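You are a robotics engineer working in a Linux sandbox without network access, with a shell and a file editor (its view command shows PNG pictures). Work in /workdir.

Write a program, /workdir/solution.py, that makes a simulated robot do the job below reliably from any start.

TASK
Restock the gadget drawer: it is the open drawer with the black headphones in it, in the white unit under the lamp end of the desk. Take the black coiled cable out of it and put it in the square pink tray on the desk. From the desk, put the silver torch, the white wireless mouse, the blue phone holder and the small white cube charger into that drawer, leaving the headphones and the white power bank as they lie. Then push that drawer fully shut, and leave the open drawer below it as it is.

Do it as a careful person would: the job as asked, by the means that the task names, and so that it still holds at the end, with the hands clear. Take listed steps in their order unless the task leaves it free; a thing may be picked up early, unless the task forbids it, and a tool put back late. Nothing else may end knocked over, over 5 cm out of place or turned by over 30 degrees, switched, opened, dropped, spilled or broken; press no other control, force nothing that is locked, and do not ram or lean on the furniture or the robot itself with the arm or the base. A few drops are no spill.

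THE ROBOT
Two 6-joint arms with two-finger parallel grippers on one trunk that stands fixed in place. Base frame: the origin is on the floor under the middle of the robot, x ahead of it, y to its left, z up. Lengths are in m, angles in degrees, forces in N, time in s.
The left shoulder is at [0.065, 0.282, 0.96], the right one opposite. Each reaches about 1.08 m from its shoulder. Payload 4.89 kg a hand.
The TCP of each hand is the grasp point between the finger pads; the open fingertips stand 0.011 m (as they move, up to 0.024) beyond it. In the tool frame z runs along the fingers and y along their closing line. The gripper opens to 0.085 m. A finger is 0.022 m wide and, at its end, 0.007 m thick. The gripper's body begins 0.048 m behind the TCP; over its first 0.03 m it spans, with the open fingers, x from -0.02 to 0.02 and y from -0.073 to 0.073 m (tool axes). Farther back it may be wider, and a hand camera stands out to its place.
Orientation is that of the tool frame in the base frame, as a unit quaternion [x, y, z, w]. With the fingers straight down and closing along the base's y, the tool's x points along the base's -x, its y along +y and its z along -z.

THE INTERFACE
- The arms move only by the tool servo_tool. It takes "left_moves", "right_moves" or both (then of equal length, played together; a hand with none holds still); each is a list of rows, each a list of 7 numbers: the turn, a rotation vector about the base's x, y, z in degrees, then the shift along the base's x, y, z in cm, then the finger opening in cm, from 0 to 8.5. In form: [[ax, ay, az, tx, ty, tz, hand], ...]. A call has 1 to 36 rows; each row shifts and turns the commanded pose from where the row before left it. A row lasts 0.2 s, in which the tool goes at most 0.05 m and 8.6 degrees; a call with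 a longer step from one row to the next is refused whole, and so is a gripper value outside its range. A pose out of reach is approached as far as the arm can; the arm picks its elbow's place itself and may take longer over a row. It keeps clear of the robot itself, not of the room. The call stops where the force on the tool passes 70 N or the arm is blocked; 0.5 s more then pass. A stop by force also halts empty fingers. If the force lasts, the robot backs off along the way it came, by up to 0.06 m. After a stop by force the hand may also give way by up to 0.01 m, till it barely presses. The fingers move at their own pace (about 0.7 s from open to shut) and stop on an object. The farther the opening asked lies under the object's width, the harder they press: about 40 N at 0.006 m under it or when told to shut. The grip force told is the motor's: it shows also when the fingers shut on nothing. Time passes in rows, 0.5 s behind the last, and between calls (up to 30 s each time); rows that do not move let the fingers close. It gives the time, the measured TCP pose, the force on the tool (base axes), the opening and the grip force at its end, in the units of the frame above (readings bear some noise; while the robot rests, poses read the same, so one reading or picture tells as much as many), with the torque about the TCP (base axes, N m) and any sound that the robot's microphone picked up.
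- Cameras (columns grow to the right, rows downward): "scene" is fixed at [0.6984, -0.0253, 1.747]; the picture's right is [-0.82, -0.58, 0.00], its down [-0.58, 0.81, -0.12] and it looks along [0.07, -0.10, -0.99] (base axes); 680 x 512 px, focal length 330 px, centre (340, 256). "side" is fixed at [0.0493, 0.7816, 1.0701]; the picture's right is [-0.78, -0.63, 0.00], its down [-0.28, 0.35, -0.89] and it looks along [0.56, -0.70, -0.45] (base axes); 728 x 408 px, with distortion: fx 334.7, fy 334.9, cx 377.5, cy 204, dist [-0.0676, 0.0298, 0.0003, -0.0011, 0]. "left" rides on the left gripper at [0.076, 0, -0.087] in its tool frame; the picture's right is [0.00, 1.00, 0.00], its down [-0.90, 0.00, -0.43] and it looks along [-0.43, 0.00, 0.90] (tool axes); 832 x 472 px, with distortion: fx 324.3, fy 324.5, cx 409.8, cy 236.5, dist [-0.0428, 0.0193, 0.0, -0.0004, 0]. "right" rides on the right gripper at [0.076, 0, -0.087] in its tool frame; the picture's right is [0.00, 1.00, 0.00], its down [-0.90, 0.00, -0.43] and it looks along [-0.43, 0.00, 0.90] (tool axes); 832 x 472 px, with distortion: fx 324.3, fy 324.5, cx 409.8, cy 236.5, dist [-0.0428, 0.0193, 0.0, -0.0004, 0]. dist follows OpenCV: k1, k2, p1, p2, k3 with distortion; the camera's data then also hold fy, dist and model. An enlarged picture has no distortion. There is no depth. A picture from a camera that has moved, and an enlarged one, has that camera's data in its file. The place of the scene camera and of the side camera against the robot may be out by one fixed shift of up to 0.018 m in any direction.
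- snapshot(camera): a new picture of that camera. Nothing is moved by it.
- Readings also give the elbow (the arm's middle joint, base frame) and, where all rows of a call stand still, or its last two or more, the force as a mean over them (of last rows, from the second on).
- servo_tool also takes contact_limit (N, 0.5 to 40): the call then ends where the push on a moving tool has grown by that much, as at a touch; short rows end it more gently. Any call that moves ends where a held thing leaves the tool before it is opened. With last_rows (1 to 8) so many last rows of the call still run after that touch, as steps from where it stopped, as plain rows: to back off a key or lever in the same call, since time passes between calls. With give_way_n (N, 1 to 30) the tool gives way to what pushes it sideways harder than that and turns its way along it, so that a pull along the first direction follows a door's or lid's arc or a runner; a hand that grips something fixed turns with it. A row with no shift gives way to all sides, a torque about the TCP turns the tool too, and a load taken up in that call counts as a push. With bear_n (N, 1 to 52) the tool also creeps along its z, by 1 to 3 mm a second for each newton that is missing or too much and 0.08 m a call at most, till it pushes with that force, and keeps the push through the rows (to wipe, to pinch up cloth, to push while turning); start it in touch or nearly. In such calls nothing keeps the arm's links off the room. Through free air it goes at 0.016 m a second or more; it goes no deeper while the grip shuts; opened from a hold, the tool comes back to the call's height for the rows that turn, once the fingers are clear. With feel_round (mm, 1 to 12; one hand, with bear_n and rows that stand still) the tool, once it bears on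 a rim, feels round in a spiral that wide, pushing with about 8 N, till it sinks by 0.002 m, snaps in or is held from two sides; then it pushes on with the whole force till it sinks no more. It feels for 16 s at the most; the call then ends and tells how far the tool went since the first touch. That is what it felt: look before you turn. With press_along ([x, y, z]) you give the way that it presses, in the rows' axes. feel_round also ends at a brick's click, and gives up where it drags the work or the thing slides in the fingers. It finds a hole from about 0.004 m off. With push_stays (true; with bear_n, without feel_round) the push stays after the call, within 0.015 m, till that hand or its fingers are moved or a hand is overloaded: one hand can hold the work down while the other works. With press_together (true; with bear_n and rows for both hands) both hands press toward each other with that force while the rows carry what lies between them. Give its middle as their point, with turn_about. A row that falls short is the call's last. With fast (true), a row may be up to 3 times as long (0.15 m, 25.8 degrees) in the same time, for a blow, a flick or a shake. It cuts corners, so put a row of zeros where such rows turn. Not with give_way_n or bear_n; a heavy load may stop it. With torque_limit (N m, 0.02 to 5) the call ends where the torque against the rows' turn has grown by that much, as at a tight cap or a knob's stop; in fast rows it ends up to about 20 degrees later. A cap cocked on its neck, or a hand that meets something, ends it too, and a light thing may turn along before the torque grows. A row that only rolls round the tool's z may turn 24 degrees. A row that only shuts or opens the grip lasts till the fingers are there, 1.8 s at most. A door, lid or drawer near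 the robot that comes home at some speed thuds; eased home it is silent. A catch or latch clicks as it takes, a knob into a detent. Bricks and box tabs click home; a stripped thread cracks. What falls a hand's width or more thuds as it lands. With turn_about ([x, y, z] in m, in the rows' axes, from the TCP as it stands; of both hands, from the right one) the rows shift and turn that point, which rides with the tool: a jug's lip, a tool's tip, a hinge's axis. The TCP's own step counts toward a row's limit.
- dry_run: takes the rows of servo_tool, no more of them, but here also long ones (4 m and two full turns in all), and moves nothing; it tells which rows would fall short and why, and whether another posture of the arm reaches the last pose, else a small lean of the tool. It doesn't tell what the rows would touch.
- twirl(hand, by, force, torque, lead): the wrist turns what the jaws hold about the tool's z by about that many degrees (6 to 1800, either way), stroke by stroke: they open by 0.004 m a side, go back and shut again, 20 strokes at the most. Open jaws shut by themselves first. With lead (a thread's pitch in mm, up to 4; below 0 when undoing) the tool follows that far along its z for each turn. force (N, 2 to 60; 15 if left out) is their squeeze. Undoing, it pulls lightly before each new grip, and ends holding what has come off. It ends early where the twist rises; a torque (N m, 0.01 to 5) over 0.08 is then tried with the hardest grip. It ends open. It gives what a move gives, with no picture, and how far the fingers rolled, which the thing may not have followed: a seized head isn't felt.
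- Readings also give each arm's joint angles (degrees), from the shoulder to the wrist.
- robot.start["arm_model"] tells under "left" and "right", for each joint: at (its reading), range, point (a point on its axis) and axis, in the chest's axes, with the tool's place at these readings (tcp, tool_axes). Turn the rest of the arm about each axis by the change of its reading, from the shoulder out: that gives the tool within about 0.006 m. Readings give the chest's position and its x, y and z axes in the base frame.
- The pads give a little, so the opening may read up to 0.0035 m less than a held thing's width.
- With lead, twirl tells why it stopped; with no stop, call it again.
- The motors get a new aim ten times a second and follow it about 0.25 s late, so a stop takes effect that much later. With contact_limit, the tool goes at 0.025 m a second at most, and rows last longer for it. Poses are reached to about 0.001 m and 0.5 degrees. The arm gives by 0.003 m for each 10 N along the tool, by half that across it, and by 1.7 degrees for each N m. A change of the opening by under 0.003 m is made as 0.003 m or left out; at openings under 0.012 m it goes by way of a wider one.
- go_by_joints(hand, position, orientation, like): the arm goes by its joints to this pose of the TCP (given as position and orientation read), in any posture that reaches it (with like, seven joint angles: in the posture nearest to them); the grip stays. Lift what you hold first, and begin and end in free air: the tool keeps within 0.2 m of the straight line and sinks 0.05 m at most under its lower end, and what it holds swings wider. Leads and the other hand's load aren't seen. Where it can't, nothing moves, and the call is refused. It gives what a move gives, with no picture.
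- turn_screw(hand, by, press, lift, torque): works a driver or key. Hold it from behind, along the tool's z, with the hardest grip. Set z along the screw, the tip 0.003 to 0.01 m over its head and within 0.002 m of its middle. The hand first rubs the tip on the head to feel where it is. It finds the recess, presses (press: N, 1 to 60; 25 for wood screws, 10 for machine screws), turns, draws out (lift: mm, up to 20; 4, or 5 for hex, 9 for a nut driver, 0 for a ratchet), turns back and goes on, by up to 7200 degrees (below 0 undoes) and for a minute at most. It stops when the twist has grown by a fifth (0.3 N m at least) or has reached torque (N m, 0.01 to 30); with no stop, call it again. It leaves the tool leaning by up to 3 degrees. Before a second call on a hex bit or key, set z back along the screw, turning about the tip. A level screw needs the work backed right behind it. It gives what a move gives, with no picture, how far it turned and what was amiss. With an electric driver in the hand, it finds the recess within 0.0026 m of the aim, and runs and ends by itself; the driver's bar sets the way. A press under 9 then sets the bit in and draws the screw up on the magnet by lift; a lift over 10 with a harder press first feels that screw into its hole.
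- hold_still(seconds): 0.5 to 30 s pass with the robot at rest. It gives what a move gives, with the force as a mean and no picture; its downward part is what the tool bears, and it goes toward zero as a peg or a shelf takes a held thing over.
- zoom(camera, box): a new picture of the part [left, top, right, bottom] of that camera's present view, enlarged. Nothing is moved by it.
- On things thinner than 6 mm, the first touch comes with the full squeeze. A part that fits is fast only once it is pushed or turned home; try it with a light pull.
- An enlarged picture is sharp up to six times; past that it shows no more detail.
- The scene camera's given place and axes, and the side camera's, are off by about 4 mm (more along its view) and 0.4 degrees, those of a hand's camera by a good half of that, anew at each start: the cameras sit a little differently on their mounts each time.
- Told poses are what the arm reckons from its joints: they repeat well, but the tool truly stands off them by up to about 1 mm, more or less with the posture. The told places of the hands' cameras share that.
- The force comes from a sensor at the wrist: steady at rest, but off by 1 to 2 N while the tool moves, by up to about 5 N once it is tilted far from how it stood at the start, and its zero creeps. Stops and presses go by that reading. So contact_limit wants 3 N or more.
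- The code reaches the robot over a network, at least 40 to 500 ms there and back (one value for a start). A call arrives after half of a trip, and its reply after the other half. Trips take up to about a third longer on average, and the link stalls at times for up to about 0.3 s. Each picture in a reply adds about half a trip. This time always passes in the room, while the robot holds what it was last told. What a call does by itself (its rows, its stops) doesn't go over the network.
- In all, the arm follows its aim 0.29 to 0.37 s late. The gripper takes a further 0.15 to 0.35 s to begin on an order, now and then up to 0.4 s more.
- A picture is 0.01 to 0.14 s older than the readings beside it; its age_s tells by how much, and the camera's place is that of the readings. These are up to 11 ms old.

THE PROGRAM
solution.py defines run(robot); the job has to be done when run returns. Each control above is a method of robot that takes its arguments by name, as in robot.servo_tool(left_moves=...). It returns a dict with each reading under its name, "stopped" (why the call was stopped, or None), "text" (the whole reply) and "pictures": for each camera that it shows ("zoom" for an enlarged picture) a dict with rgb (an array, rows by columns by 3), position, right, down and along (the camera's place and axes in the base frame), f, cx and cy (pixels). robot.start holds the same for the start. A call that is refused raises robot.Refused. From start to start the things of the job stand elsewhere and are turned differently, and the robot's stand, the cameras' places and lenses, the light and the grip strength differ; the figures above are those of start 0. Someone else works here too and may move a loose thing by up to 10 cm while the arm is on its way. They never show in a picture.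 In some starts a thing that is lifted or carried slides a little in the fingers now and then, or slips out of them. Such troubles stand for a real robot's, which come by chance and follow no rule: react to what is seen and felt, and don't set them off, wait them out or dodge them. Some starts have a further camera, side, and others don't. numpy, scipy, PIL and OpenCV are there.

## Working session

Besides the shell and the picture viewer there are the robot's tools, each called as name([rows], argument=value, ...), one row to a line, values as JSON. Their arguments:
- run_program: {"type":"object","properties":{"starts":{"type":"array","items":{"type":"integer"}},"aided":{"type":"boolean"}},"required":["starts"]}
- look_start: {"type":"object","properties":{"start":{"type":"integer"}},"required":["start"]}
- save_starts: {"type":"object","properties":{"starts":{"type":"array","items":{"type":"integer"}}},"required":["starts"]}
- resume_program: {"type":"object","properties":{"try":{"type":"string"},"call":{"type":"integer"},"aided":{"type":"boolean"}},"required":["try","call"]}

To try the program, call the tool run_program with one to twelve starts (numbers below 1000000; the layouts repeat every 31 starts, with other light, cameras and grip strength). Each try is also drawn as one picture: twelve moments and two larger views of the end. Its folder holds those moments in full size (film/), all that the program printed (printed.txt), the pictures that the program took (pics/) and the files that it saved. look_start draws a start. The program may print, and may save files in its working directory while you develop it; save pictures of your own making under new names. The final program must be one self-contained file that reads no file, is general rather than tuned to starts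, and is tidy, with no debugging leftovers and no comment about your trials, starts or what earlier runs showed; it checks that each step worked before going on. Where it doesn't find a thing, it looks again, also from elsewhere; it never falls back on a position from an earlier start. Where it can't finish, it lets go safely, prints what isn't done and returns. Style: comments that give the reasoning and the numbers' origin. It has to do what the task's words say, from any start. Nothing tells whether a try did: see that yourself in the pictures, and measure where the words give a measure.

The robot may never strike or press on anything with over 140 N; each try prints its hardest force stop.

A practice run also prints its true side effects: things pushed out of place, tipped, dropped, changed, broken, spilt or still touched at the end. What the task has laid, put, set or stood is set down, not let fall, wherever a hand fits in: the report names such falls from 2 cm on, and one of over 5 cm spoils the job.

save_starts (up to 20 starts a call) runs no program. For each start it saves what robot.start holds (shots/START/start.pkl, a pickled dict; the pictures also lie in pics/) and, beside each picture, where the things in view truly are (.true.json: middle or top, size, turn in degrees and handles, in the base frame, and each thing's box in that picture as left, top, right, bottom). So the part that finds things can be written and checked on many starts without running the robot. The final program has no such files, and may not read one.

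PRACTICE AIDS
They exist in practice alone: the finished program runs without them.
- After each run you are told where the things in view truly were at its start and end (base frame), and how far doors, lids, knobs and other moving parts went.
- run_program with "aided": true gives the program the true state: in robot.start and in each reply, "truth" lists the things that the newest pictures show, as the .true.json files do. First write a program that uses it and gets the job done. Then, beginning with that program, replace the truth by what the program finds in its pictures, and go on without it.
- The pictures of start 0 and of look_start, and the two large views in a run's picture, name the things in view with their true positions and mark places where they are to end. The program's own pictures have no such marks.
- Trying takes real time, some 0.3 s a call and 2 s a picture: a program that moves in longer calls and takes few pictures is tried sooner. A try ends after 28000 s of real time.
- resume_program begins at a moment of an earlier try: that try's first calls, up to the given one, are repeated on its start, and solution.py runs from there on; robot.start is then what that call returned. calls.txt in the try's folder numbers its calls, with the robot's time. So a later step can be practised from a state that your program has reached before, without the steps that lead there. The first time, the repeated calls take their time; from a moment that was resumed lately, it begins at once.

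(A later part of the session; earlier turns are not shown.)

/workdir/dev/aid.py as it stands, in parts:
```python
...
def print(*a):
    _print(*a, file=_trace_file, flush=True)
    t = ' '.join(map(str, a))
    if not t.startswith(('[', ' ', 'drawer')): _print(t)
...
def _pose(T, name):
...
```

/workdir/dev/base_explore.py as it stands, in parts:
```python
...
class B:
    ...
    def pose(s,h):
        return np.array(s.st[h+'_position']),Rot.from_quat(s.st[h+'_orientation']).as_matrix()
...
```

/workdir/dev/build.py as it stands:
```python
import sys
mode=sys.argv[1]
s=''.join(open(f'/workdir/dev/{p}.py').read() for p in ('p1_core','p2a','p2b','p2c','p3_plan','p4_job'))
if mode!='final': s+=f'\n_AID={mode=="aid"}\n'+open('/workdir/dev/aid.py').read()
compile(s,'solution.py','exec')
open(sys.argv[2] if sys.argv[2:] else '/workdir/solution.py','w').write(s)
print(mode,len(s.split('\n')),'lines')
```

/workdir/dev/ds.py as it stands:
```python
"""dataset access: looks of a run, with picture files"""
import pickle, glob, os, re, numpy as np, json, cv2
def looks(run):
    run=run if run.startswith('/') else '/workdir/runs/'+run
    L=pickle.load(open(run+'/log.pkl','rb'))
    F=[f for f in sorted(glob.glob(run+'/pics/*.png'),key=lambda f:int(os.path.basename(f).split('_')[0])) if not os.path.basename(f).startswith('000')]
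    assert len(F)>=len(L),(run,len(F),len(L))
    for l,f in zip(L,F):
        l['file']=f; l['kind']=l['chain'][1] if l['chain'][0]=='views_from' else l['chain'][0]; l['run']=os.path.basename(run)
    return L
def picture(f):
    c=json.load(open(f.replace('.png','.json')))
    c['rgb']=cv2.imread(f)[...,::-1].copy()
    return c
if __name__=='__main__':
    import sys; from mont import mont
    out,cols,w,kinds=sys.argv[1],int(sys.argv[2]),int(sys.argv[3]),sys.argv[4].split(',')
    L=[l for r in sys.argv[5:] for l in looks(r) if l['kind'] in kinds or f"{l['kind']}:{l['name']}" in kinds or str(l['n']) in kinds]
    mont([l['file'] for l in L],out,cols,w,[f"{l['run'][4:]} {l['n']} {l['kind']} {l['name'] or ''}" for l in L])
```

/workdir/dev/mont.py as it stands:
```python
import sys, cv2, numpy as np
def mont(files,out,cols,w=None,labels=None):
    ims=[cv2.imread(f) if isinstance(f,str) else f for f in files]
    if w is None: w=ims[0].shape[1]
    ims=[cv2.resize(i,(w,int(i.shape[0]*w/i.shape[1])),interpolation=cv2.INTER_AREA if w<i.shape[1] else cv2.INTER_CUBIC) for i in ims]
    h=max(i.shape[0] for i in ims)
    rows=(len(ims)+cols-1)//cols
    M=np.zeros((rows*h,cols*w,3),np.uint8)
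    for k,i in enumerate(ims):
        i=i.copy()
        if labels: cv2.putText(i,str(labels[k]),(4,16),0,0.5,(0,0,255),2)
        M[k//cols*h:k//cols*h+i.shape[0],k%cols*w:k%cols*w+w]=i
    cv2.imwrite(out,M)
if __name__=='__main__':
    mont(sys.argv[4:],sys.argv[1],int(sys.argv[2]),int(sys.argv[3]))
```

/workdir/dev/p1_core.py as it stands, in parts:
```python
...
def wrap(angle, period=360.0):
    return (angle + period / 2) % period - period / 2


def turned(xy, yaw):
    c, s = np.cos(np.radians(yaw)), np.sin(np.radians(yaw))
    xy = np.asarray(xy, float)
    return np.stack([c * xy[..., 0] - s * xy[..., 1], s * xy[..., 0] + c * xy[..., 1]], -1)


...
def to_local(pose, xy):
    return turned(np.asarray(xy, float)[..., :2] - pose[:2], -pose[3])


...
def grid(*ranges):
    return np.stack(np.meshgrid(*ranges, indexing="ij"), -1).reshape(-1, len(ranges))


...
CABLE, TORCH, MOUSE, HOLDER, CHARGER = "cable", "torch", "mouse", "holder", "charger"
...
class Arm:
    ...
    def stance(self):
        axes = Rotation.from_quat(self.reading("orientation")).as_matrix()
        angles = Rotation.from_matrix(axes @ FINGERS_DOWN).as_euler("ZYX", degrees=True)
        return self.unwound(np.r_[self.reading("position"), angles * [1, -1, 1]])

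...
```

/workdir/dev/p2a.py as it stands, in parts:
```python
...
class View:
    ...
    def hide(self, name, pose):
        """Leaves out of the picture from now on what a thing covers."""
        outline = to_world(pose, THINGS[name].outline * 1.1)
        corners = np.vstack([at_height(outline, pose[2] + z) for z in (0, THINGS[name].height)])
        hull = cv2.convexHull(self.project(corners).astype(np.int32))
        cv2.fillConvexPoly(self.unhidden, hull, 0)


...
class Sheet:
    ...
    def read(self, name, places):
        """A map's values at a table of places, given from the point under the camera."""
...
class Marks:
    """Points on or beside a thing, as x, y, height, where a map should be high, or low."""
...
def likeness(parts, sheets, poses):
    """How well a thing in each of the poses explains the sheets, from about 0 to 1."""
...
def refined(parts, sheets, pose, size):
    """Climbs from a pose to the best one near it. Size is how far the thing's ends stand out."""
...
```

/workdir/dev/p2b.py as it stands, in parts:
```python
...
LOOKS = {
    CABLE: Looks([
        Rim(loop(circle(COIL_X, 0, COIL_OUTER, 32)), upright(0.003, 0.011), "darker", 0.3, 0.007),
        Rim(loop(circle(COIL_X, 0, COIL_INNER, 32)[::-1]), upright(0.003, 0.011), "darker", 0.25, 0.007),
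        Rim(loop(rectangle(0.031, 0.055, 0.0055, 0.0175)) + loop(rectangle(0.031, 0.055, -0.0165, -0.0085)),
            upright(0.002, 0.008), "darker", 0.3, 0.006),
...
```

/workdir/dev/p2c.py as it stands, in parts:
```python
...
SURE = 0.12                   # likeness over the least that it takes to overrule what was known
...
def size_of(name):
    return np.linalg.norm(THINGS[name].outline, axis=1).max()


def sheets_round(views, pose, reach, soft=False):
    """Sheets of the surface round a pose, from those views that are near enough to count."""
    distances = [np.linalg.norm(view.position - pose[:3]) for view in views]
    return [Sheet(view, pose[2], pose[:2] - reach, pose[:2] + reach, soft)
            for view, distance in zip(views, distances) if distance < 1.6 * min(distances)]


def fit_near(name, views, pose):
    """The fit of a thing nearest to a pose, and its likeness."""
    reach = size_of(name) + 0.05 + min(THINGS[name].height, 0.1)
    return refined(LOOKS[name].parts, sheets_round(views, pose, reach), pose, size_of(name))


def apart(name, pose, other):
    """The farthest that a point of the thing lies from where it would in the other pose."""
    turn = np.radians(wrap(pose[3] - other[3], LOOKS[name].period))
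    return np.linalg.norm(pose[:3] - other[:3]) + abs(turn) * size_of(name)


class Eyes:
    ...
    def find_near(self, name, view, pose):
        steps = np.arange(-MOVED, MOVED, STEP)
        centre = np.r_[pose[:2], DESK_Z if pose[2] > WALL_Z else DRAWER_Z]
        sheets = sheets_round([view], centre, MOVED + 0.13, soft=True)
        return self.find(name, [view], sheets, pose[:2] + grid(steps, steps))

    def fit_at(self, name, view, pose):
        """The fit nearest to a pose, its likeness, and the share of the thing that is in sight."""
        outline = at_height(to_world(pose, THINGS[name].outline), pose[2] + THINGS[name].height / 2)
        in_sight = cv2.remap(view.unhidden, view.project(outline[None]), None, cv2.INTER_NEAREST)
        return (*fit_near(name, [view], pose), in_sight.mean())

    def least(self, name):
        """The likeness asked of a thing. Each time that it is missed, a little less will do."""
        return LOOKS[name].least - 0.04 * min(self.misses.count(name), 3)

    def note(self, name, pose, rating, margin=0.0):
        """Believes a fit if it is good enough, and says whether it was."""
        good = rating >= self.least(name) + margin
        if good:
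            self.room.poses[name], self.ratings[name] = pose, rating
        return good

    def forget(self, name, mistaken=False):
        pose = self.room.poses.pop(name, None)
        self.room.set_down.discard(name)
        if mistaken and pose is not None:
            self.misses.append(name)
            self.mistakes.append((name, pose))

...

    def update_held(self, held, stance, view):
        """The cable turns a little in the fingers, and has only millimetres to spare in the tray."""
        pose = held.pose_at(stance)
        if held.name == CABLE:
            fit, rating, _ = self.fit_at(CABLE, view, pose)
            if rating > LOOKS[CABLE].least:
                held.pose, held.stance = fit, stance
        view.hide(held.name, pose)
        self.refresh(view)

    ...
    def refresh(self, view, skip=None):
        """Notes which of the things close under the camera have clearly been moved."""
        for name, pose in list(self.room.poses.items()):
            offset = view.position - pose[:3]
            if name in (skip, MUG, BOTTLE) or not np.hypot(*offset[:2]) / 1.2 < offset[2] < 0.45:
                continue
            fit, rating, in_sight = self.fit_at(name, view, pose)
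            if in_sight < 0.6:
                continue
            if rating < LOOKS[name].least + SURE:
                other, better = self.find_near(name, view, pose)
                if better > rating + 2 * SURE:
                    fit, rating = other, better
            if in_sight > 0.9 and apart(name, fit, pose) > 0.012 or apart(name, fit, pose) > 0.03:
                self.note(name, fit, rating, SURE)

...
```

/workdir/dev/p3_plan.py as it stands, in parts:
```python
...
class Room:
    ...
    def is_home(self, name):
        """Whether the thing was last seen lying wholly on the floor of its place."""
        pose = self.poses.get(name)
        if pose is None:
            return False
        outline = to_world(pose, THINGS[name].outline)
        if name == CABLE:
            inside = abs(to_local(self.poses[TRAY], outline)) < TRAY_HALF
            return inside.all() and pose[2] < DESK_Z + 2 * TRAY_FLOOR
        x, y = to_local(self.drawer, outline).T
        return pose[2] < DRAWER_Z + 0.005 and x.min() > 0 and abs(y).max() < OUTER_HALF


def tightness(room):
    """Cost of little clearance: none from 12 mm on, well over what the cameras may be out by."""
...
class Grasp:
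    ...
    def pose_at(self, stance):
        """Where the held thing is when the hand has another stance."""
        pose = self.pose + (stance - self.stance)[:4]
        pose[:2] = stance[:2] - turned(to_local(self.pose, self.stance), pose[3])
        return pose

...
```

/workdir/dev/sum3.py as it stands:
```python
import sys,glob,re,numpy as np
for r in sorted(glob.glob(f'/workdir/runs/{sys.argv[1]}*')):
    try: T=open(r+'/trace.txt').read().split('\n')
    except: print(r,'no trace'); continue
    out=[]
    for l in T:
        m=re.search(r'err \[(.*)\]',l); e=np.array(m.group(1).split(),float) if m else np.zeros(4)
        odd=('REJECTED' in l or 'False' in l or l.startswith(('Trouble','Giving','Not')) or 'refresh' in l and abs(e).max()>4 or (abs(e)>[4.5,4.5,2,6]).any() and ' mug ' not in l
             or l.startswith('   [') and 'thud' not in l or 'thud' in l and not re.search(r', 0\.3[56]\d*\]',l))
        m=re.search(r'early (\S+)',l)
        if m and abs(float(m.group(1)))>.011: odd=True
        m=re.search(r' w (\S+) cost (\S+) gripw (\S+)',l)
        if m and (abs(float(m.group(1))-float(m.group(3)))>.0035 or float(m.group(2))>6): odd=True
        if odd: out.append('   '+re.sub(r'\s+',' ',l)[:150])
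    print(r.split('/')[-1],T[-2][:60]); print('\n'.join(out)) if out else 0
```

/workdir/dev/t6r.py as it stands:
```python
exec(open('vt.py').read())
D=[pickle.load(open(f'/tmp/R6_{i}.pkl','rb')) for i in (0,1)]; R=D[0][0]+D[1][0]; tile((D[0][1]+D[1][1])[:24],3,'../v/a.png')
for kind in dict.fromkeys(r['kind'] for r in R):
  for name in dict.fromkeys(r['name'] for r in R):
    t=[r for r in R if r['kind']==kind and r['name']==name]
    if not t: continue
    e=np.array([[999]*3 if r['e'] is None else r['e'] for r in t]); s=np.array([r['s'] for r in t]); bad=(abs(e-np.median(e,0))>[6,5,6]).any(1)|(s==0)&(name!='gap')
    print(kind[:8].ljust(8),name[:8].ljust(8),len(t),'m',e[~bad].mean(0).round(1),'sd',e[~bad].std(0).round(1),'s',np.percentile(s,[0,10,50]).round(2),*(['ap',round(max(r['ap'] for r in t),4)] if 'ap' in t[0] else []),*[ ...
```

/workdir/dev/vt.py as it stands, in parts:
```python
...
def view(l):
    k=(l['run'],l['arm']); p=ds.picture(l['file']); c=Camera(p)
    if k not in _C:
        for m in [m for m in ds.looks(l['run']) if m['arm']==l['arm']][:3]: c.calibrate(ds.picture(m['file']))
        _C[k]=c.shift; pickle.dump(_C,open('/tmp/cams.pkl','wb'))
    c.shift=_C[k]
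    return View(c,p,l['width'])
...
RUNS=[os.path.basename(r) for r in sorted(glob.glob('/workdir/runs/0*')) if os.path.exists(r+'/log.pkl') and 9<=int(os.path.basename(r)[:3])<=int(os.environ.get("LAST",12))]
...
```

View /workdir/v/a.png

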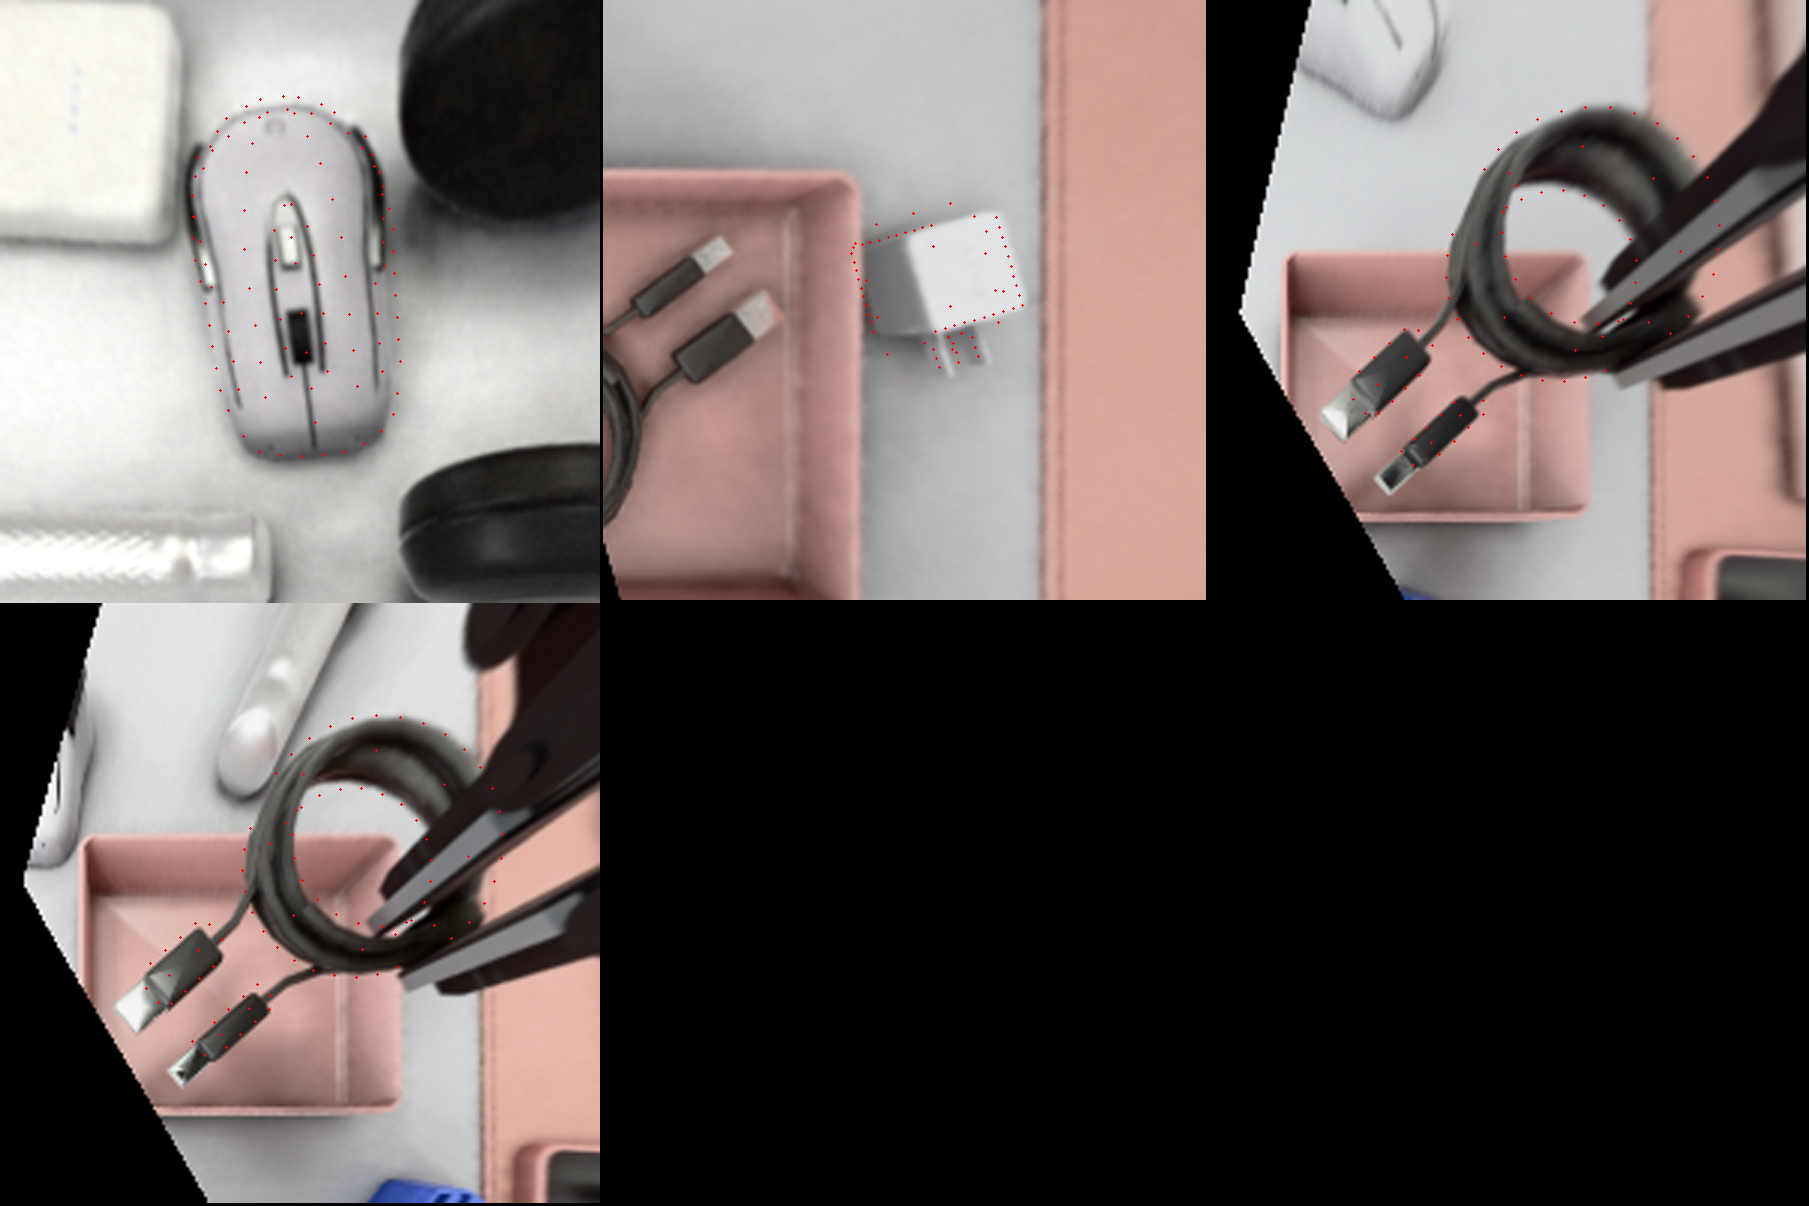

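```bash
cd /workdir/dev; export OMP_NUM_THREADS=1 LAST=17
cat > ed.py <<'E'
import os; os.chdir('/workdir/dev')
def sub(p,a,b):
    s=open(p).read(); assert s.count(a)==1,(p,a,s.count(a)); open(p,'w').write(s.replace(a,b))
def between(p,a,b,new):
    s=open(p).read(); i=s.index(a); j=s.index(b,i) if b else len(s); open(p,'w').write(s[:i]+new+s[j:])
E
python3 - <<'E'
from ed import *
between('p2a.py','''    for step in (0.002, 0.001, 0.0005):''','''        for _ in range(3):''','''    for step, count in ((0.0015, 4), (0.001, 1), (0.0005, 2)):
        steps = np.arange(-count, count + 1) * step
        moves = grid(steps, steps, [0], np.degrees(steps / size))
''')
between('p2c.py','''        seen = (self.note(name, *self.fit_at''','''        if not seen''','''        fit, rating = self.find_near(name, view, pose)
        moved = fit is None or np.linalg.norm(fit[:3] - pose[:3]) > 0.025
        seen = (self.note(name, fit, rating, SURE * moved)
                or self.note(name, *fit_near(name, [view], pose)))
''')
between('p2c.py','''            fit, rating, _ = self.fit_at(CABLE''','''            if rating > LOOKS[CABLE]''','''            # It turns about the pinch, and one plug is easily taken for the other.
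            starts = [held.pose_at(stance + [0, 0, 0, turn, 0, 0]) for turn in (-14, -7, 0, 7, 14)]
            fit, rating = max((fit_near(CABLE, [view], start) for start in starts),
                              key=lambda fit: fit[1])
''')
E
(timeout 575 python3 t6.py 0 2 > /tmp/o0 2>&1 & timeout 575 python3 t6.py 1 2 > /tmp/o1 2>&1; wait); cat /tmp/o0 /tmp/o1; python3 t6r.py
```

```text
009_start0 179 work REFRESH charger [12.   0.8 -2.2] true err [ 1.5  1.  -1.3] 0.71
010_start3 39 cable still_there False moved True 0.11 0.0144
012_start20 39 cable still_there False moved True 0.05 0.0131
015_start25 59 torch still_there False moved True 0.07 0.008
017_start33 131 charger still_there False moved True -0.03 0.0245
011_start12 181 look_again REFRESH cable [-14.7 -16.2  -0.4] true err [-0.3  0.4 -0.6] 0.66
011_start8 77 torch still_there False moved True 0.16 0.0061
015_start13 39 cable still_there False moved True 0.18 0.0144
015_start30 37 look_again REFRESH headphones [  1.5 -10.5   0.7] true err [  1.  -11.9   0.9] 0.55
survey   cable    39 m [0.4 0.6 0.4] sd [1.  1.2 0.4] s [0.62 0.7  0.76]
survey   torch    39 m [-0.2 -0.8  0.4] sd [1.  0.9 0.5] s [0.39 0.53 0.61]
survey   mouse    39 m [ 0.2  0.1 -0.1] sd [0.9 0.8 0.5] s [0.47 0.53 0.67]
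survey   holder   39 m [-0.1  0.1 -0.3] sd [0.7 1.1 0.7] s [0.69 0.74 0.78]
survey   charger  39 m [ 0.5 -0.2 -0.3] sd [1.  0.9 1.1] s [0.36 0.41 0.58]
survey   tray     39 m [-1.7 -0.6  0. ] sd [0.9 0.8 0.2] s [0.43 0.57 0.66]
survey   headphon 39 m [ 1.  -0.9  0.1] sd [1.  0.9 0.2] s [0.52 0.53 0.55]
survey   power ba 39 m [-0.3 -0.6 -0. ] sd [1.1 0.8 0.3] s [0.59 0.7  0.77]
survey   mug      39 m [-23.7   1.8  -0. ] sd [2.1 1.7 0.3] s [0.51 0.59 0.6 ] ('2_17', 0, [-19.0, 7.0, -0.0], 0.6) ('5_29', 0, [-18.0, 3.0, -0.0], 0.62)
survey   bottle   39 m [ 2.3 -1.3  0. ] sd [1.4 1.2 0.3] s [0.89 0.9  0.92]
look_aga cable    45 m [0.9 0.3 0.5] sd [1.4 0.8 0.5] s [0.49 0.64 0.74]
look_aga torch    82 m [-0.3 -0.4  0.5] sd [1.1 0.9 1. ] s [0.45 0.65 0.81]
look_aga mouse    66 m [-0.1  0.2 -0.1] sd [0.8 0.6 0.5] s [0.58 0.68 0.76]
look_aga holder   37 m [-0.   0.2 -0.2] sd [0.8 0.8 0.6] s [0.68 0.8  0.83]
look_aga charger  49 m [ 0.6 -0.1  0.1] sd [1.  0.9 0.9] s [0.6  0.71 0.81]
approach cable    40 m [0.7 0.1 0.9] sd [1.4 0.9 1. ] s [0.39 0.57 0.64] ap 0.0081
approach torch    78 m [-0.5 -0.5  0.5] sd [1.  0.7 0.8] s [0.63 0.68 0.78] ap 0.0045
approach mouse    66 m [-0.2  0.2 -0.2] sd [0.9 0.6 0.5] s [0.62 0.69 0.77] ap 0.0026
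approach holder   37 m [-0.1  0.2 -0.3] sd [0.8 0.7 0.5] s [0.68 0.79 0.82] ap 0.0016
approach charger  47 m [ 0.5 -0.  -0. ] sd [1.3 0.9 1.1] s [0.42 0.63 0.77] ap 0.0034
lay      cable    39 m [0.5 0.  0.4] sd [1.1 1.  1.8] s [0.18 0.26 0.5 ] ('1_5', 46, [1.0, -4.0, -11.0], 0.32) ('2_19', 46, [0.0, -1.0, -7.0], 0.41) ('5_1', 43, [1.0, 7.0, 20.0], 0.37) ('0_1', 59, [1.0, -6.0, -16.0], 0.3) ('2_16', 46, [-0.0, 5.0, 18.0], 0.41)
release  cable    39 m [ 1.   0.1 -0.1] sd [1.5 1.1 0.9] s [0.47 0.5  0.58]
release  torch    76 m [-0.4 -0.5  0.3] sd [1.  0.9 0.7] s [0.61 0.72 0.89]
release  mouse    53 m [ 0.1 -0.1 -0. ] sd [0.9 0.7 0.5] s [0.68 0.71 0.74]
release  holder   36 m [-0.3  0.1  0.2] sd [1.4 0.8 0.7] s [0.63 0.72 0.75]
release  charger  45 m [ 0.7  0.1 -0.2] sd [1.4 0.9 1.1] s [0.   0.52 0.66] ('9_0', 173, [-10.0, 0.0, 1.0], 0.5) ('0_13', 161, [14.0, -0.0, -180.0], 0.65) ('1_7', 141, [7.0, 1.0, 0.0], 0.66) ('2_15', 187, [16.0, -1.0, 179.0], 0.62) ('4_18', 191, [-12.0, 1.0, -0.0], 0.51) ('4_27', 147, [15.0, 1.0, -180.0], 0.63)
shut_dra gap      35 m [0.2 0.  0. ] sd [1.1 0.  0. ] s [0. 0. 0.]
```

```bash
cd /workdir/dev; export OMP_NUM_THREADS=1 LAST=17
cat > t12.py <<'E'
exec(open('vt.py').read())
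def err(name,p,q): return np.r_[to_local(p,q)*1000,wrap(q[3]-p[3],LOOKS[name].period)].round(1)
D=[]
for run in RUNS:
  for l in ds.looks(run):
    if l['kind']=='lay' and l['name']==CABLE and _pose(l['truth'],CABLE) is not None:
        h=l['held']; g=Grasp(CABLE,h['pose'],h['stance'],h['width'],0,0); ex=g.pose_at(l['stance']); D.append((run,g,l['stance'],sheets_round([view(l)],ex,.13),_pose(l['truth'],CABLE)))
base=LOOKS[CABLE].parts
def test(tag,parts):
    E=[];S=[]
    for run,g,st,sh,p in D:
        q,s=max((refined(parts,sh,g.pose_at(st+[0,0,0,t,0,0]),size_of(CABLE)) for t in (-14,-7,0,7,14)),key=lambda f:f[1]); E.append(err(CABLE,p,q)); S.append(s)
    E=np.array(E); S=np.array(S); bad=abs(E[:,2])>5
    print(tag,'bad',[(D[k][0][2:],E[k,2],round(float(S[k]),2)) for k in np.flatnonzero(bad)],'m',E[~bad].mean(0).round(1),'sd',E[~bad].std(0).round(1),'s',np.percentile(S,[0,10,50]).round(2))
test('base',base)
for w in (-.3,-.6):
    test(f'out{w}',base+[Marks(grid([0.035,0.047],[-0.035,0.034],[0.006]),"dark",w)])
    test(f'out+mid{w}',base+[Marks(grid([0.035,0.047],[-0.035,-0.001,0.034],[0.006]),"dark",w)])
b2=base[:4]+[Marks(grid([0.037,0.049],[0.0115,-0.0125],[0.006]),"dark",.3)]
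test('plugs .3 out-.3',b2+[Marks(grid([0.035,0.047],[-0.035,0.034],[0.006]),"dark",-.3)])
test('plugs .3 outmid-.45',b2+[Marks(grid([0.035,0.047],[-0.035,-.001,0.034],[0.006]),"dark",-.45)])
E
python3 t12.py
```

```text
base bad [('0_start1', np.float64(-18.6), 0.34), ('1_start5', np.float64(-11.1), 0.36), ('1_start6', np.float64(23.7), 0.25), ('1_start8', np.float64(-23.4), 0.3), ('2_start14', np.float64(-16.2), 0.19), ('2_start16', np.float64(18.5), 0.43), ('2_start19', np.float64(-7.0), 0.42), ('3_start24', np.float64(-13.6), 0.24), ('5_start1', np.float64(23.7), 0.38), ('5_start30', np.float64(-17.4), 0.21)] m [ 0.3 -0.1  0.6] sd [0.9 0.9 1.1] s [0.19 0.29 0.51]
out-0.3 bad [('0_start1', np.float64(-18.6), 0.34), ('1_start5', np.float64(-11.1), 0.36), ('1_start6', np.float64(23.7), 0.25), ('1_start8', np.float64(-23.4), 0.3), ('2_start14', np.float64(-16.2), 0.19), ('2_start16', np.float64(18.5), 0.43), ('2_start19', np.float64(-7.0), 0.42), ('3_start24', np.float64(-13.6), 0.24), ('5_start1', np.float64(23.7), 0.38), ('5_start30', np.float64(-17.4), 0.21)] m [ 0.3 -0.1  0.5] sd [0.9 0.9 1.1] s [0.19 0.29 0.5 ]
out+mid-0.3 bad [('0_start1', np.float64(-18.6), 0.34), ('1_start5', np.float64(-11.1), 0.36), ('1_start6', np.float64(23.7), 0.25), ('1_start7', np.float64(-19.7), 0.46), ('1_start8', np.float64(-23.4), 0.3), ('2_start14', np.float64(-16.2), 0.19), ('2_start16', np.float64(18.5), 0.43), ('2_start19', np.float64(18.6), 0.4), ('3_start24', np.float64(-13.6), 0.24), ('5_start1', np.float64(23.7), 0.38), ('5_start30', np.float64(-17.4), 0.21)] m [ 0.3 -0.1  0.6] sd [1.  0.9 1.1] s [0.19 0.29 0.5 ]
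out-0.6 bad [('0_start1', np.float64(-18.6), 0.34), ('1_start5', np.float64(-11.1), 0.36), ('1_start6', np.float64(23.7), 0.25), ('1_start8', np.float64(-23.4), 0.3), ('2_start14', np.float64(-16.2), 0.19), ('2_start16', np.float64(18.5), 0.43), ('2_start19', np.float64(-7.0), 0.42), ('3_start24', np.float64(-13.6), 0.24), ('5_start1', np.float64(23.7), 0.38), ('5_start30', np.float64(-17.4), 0.21)] m [ 0.4 -0.1  0.5] sd [0.9 0.8 1.1] s [0.19 0.29 0.49]
out+mid-0.6 bad [('0_start1', np.float64(-18.6), 0.34), ('1_start5', np.float64(-11.1), 0.36), ('1_start6', np.float64(23.7), 0.25), ('1_start7', np.float64(-19.7), 0.46), ('1_start8', np.float64(-23.4), 0.3), ('2_start14', np.float64(-16.2), 0.19), ('2_start16', np.float64(18.5), 0.43), ('2_start19', np.float64(18.6), 0.4), ('3_start24', np.float64(-13.6), 0.24), ('5_start1', np.float64(23.7), 0.38), ('5_start30', np.float64(-17.4), 0.21)] m [ 0.3 -0.1  0.5] sd [1.  0.9 1.1] s [0.19 0.29 0.5 ]
plugs .3 out-.3 bad [('0_start1', np.float64(-16.1), 0.37), ('1_start5', np.float64(-11.1), 0.37), ('1_start6', np.float64(23.7), 0.25), ('1_start8', np.float64(-24.2), 0.31), ('2_start14', np.float64(-16.2), 0.19), ('2_start16', np.float64(18.9), 0.52), ('2_start19', np.float64(-7.4), 0.47), ('3_start24', np.float64(-10.7), 0.22), ('5_start30', np.float64(-17.4), 0.21)] m [0.3 0.  0.8] sd [1.  1.1 1.7] s [0.19 0.3  0.57]
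plugs .3 outmid-.45 bad [('0_start1', np.float64(-16.1), 0.37), ('1_start5', np.float64(-11.1), 0.37), ('1_start6', np.float64(23.7), 0.25), ('1_start7', np.float64(-19.7), 0.56), ('1_start8', np.float64(-24.2), 0.31), ('2_start14', np.float64(-16.2), 0.19), ('2_start16', np.float64(18.9), 0.52), ('2_start19', np.float64(-18.9), 0.46), ('3_start24', np.float64(-10.7), 0.22), ('5_start30', np.float64(-17.4), 0.21)] m [0.3 0.  1. ] sd [1.  1.1 1.5] s [0.19 0.3  0.57]
```

```bash
cd /workdir/dev; export OMP_NUM_THREADS=1 LAST=17
python3 - <<'E'
s=open('t12.py').read()
s=s[:s.index('base=LOOKS')]+'''
def test(tag,r,pen,least):
    E=[];S=[];E0=[]
    for run,g,st,sh,p in D:
        mv=grid(np.arange(-r,r+1)*.001,np.arange(-r,r+1)*.001,[0],np.arange(-18,19),[0],[0])
        P=np.array([g.pose_at(st+m) for m in mv]); R=likeness(LOOKS[CABLE].parts,sh,P); k=(R-pen*mv[:,3]**2).argmax()
        E.append(err(CABLE,p,P[k] if R[k]>least else g.pose_at(st))); S.append(R[k]); E0.append(err(CABLE,p,g.pose_at(st)))
    E=np.array(E); S=np.array(S); bad=abs(E[:,2])>5
    print(tag,r,pen,least,'bad',[(D[k][0][2:],float(E[k,2]),float(E0[k][2]),round(float(S[k]),2)) for k in np.flatnonzero(bad)],'m',E.mean(0).round(1),'sd',E.std(0).round(1),'s',np.percentile(S,[0,10,50]).round(2),'sd0',np.std(E0,0).round(1))
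for r in (1,2,3):
  for pen in (0,.0003): test('',r,pen,0)
test('',2,.0003,.3)
'''
open('t12.py','w').write(s)
E
python3 t12.py
```

```text
 1 0 0 bad [('0_start1', -7.0, 2.0, 0.24), ('3_start24', 9.4, 0.4, 0.21), ('5_start30', -5.9, -0.9, 0.16)] m [0.3 0.5 0.1] sd [1.3 1.1 2.6] s [0.16 0.22 0.47] sd0 [2.7 1.2 4.1]
 1 0.0003 0 bad [('0_start1', -7.0, 2.0, 0.24), ('3_start24', 8.4, 0.4, 0.21), ('5_start30', -5.9, -0.9, 0.16)] m [0.3 0.5 0.2] sd [1.2 1.  2.4] s [0.16 0.22 0.47] sd0 [2.7 1.2 4.1]
 2 0 0 bad [('0_start1', -13.0, 2.0, 0.28), ('3_start24', 9.4, 0.4, 0.21), ('5_start30', -6.9, -0.9, 0.17)] m [0.3 0.1 0. ] sd [1.2 1.2 3.1] s [0.17 0.26 0.49] sd0 [2.7 1.2 4.1]
 2 0.0003 0 bad [('1_start8', -6.3, -5.3, 0.26)] m [ 0.4 -0.  -0.1] sd [1.  0.9 1.9] s [0.17 0.26 0.49] sd0 [2.7 1.2 4.1]
 3 0 0 bad [('0_start1', -11.0, 2.0, 0.31), ('2_start14', -5.2, -2.2, 0.18), ('3_start24', 9.4, 0.4, 0.21), ('5_start30', -6.9, -0.9, 0.17)] m [0.3 0.  0.1] sd [1.2 1.3 3. ] s [0.17 0.26 0.49] sd0 [2.7 1.2 4.1]
 3 0.0003 0 bad [('0_start1', -10.0, 2.0, 0.31), ('1_start8', -6.3, -5.3, 0.26)] m [ 0.5 -0.1 -0.1] sd [1.  1.1 2.4] s [0.17 0.26 0.49] sd0 [2.7 1.2 4.1]
 2 0.0003 0.3 bad [('1_start6', 6.0, 6.0, 0.23), ('1_start8', -5.3, -5.3, 0.26), ('5_start1', 8.1, 8.1, 0.29)] m [0.2 0.2 0.6] sd [1.5 0.9 2. ] s [0.17 0.26 0.49] sd0 [2.7 1.2 4.1]
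```

```bash
cd /workdir/dev; export OMP_NUM_THREADS=1 LAST=17
python3 - <<'E'
from ed import *
between('p2c.py','''            # It turns about the pinch''','''        view.hide(''','''            # It can only turn about the pinch; without that limit one plug passes for the other.
            play = np.arange(-2, 3) * 0.001
            slips = grid(play, play, [0], np.arange(-18, 19), [0], [0])
            poses = held.pose_at(stance + slips)
            ratings = likeness(LOOKS[CABLE].parts, sheets_round([view], pose, 0.13), poses)
            held.pose, held.stance = poses[np.argmax(ratings - 0.0003 * slips[:, 3] ** 2)], stance
''')
between('p3_plan.py','''        pose = self.pose + (stance - self.stance)[:4]''','''        return pose

    @property
    def load''','''        pose = self.pose + (stance - self.stance)[..., :4]
        pose[..., :2] = stance[..., :2] - turned(to_local(self.pose, self.stance), pose[..., 3])
''')
between('p2c.py','''        fit, rating = self.find_near(name, view, pose)
        moved''','''    def update_held''','''        fit, rating = fit_near(name, [view], pose)
        other, better = self.find_near(name, view, pose)
        if better > max(rating, self.least(name)) + SURE:
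            fit, rating = other, better
        if not self.note(name, fit, rating) and name not in (TORCH, CHARGER):
            self.forget(name)

''')
sub('p2c.py','''            if in_sight > 0.9 and apart(name, fit, pose) > 0.012 or apart(name, fit, pose) > 0.03:
''','''            if apart(name, fit, pose) > max(0.012 if in_sight > 0.9 else 0.03, size_of(name) / 5):
''')
E
(timeout 575 python3 t6.py 0 2 > /tmp/o0 2>&1 & timeout 575 python3 t6.py 1 2 > /tmp/o1 2>&1; wait); cat /tmp/o0 /tmp/o1; python3 t6r.py | grep -E "^(lay|release|appr)"; cd ..; python3 dev/build.py log; sed -i "s/print(r.split('\/')\[-1\],T\[-2\]\[:60\])/print(r.split('\/')[-1],T[-2:][0][:60])/" dev/sum3.py
```

```text
010_start3 39 cable still_there False moved True 0.11 0.0144
012_start20 39 cable still_there False moved True 0.05 0.0131
015_start25 59 torch still_there False moved True 0.07 0.008
017_start33 131 charger still_there False moved True -0.03 0.0245
011_start12 181 look_again REFRESH cable [-14.8 -16.1  -0.7] true err [-0.3  0.4 -0.6] 0.66
011_start8 77 torch still_there False moved True 0.16 0.0061
015_start13 39 cable still_there False moved True 0.18 0.0144
approach cable    40 m [0.7 0.1 0.9] sd [1.4 0.9 1. ] s [0.39 0.57 0.64] ap 0.0081
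approach torch    78 m [-0.5 -0.5  0.5] sd [1.  0.7 0.8] s [0.63 0.68 0.78] ap 0.0045
approach mouse    66 m [-0.2  0.2 -0.2] sd [0.9 0.6 0.5] s [0.62 0.69 0.77] ap 0.0026
approach holder   37 m [-0.1  0.2 -0.3] sd [0.8 0.7 0.5] s [0.68 0.79 0.82] ap 0.0016
approach charger  47 m [ 0.5 -0.  -0. ] sd [1.3 0.9 1.1] s [0.42 0.63 0.77] ap 0.0034
lay      cable    39 m [0.4 0.1 0.1] sd [1.  0.9 1.6] s [0.18 0.26 0.5 ] ('1_8', 45, [-0.0, -2.0, -6.0], 0.27)
release  cable    39 m [ 1.1  0.1 -0.1] sd [1.6 1.1 1.1] s [0.47 0.52 0.61]
release  torch    76 m [-0.4 -0.5  0.3] sd [1.  1.  0.7] s [0.62 0.72 0.89]
release  mouse    53 m [ 0.1 -0.1  0. ] sd [0.9 0.7 0.5] s [0.68 0.71 0.74]
release  holder   36 m [-0.3  0.1  0.1] sd [1.4 0.8 0.7] s [0.63 0.72 0.75]
release  charger  45 m [0.6 0.  0.1] sd [1.4 0.8 1.3] s [0.   0.52 0.66] ('5_30', 185, [1.0, -0.0, 0.0], 0.0)
log 1837 lines
```

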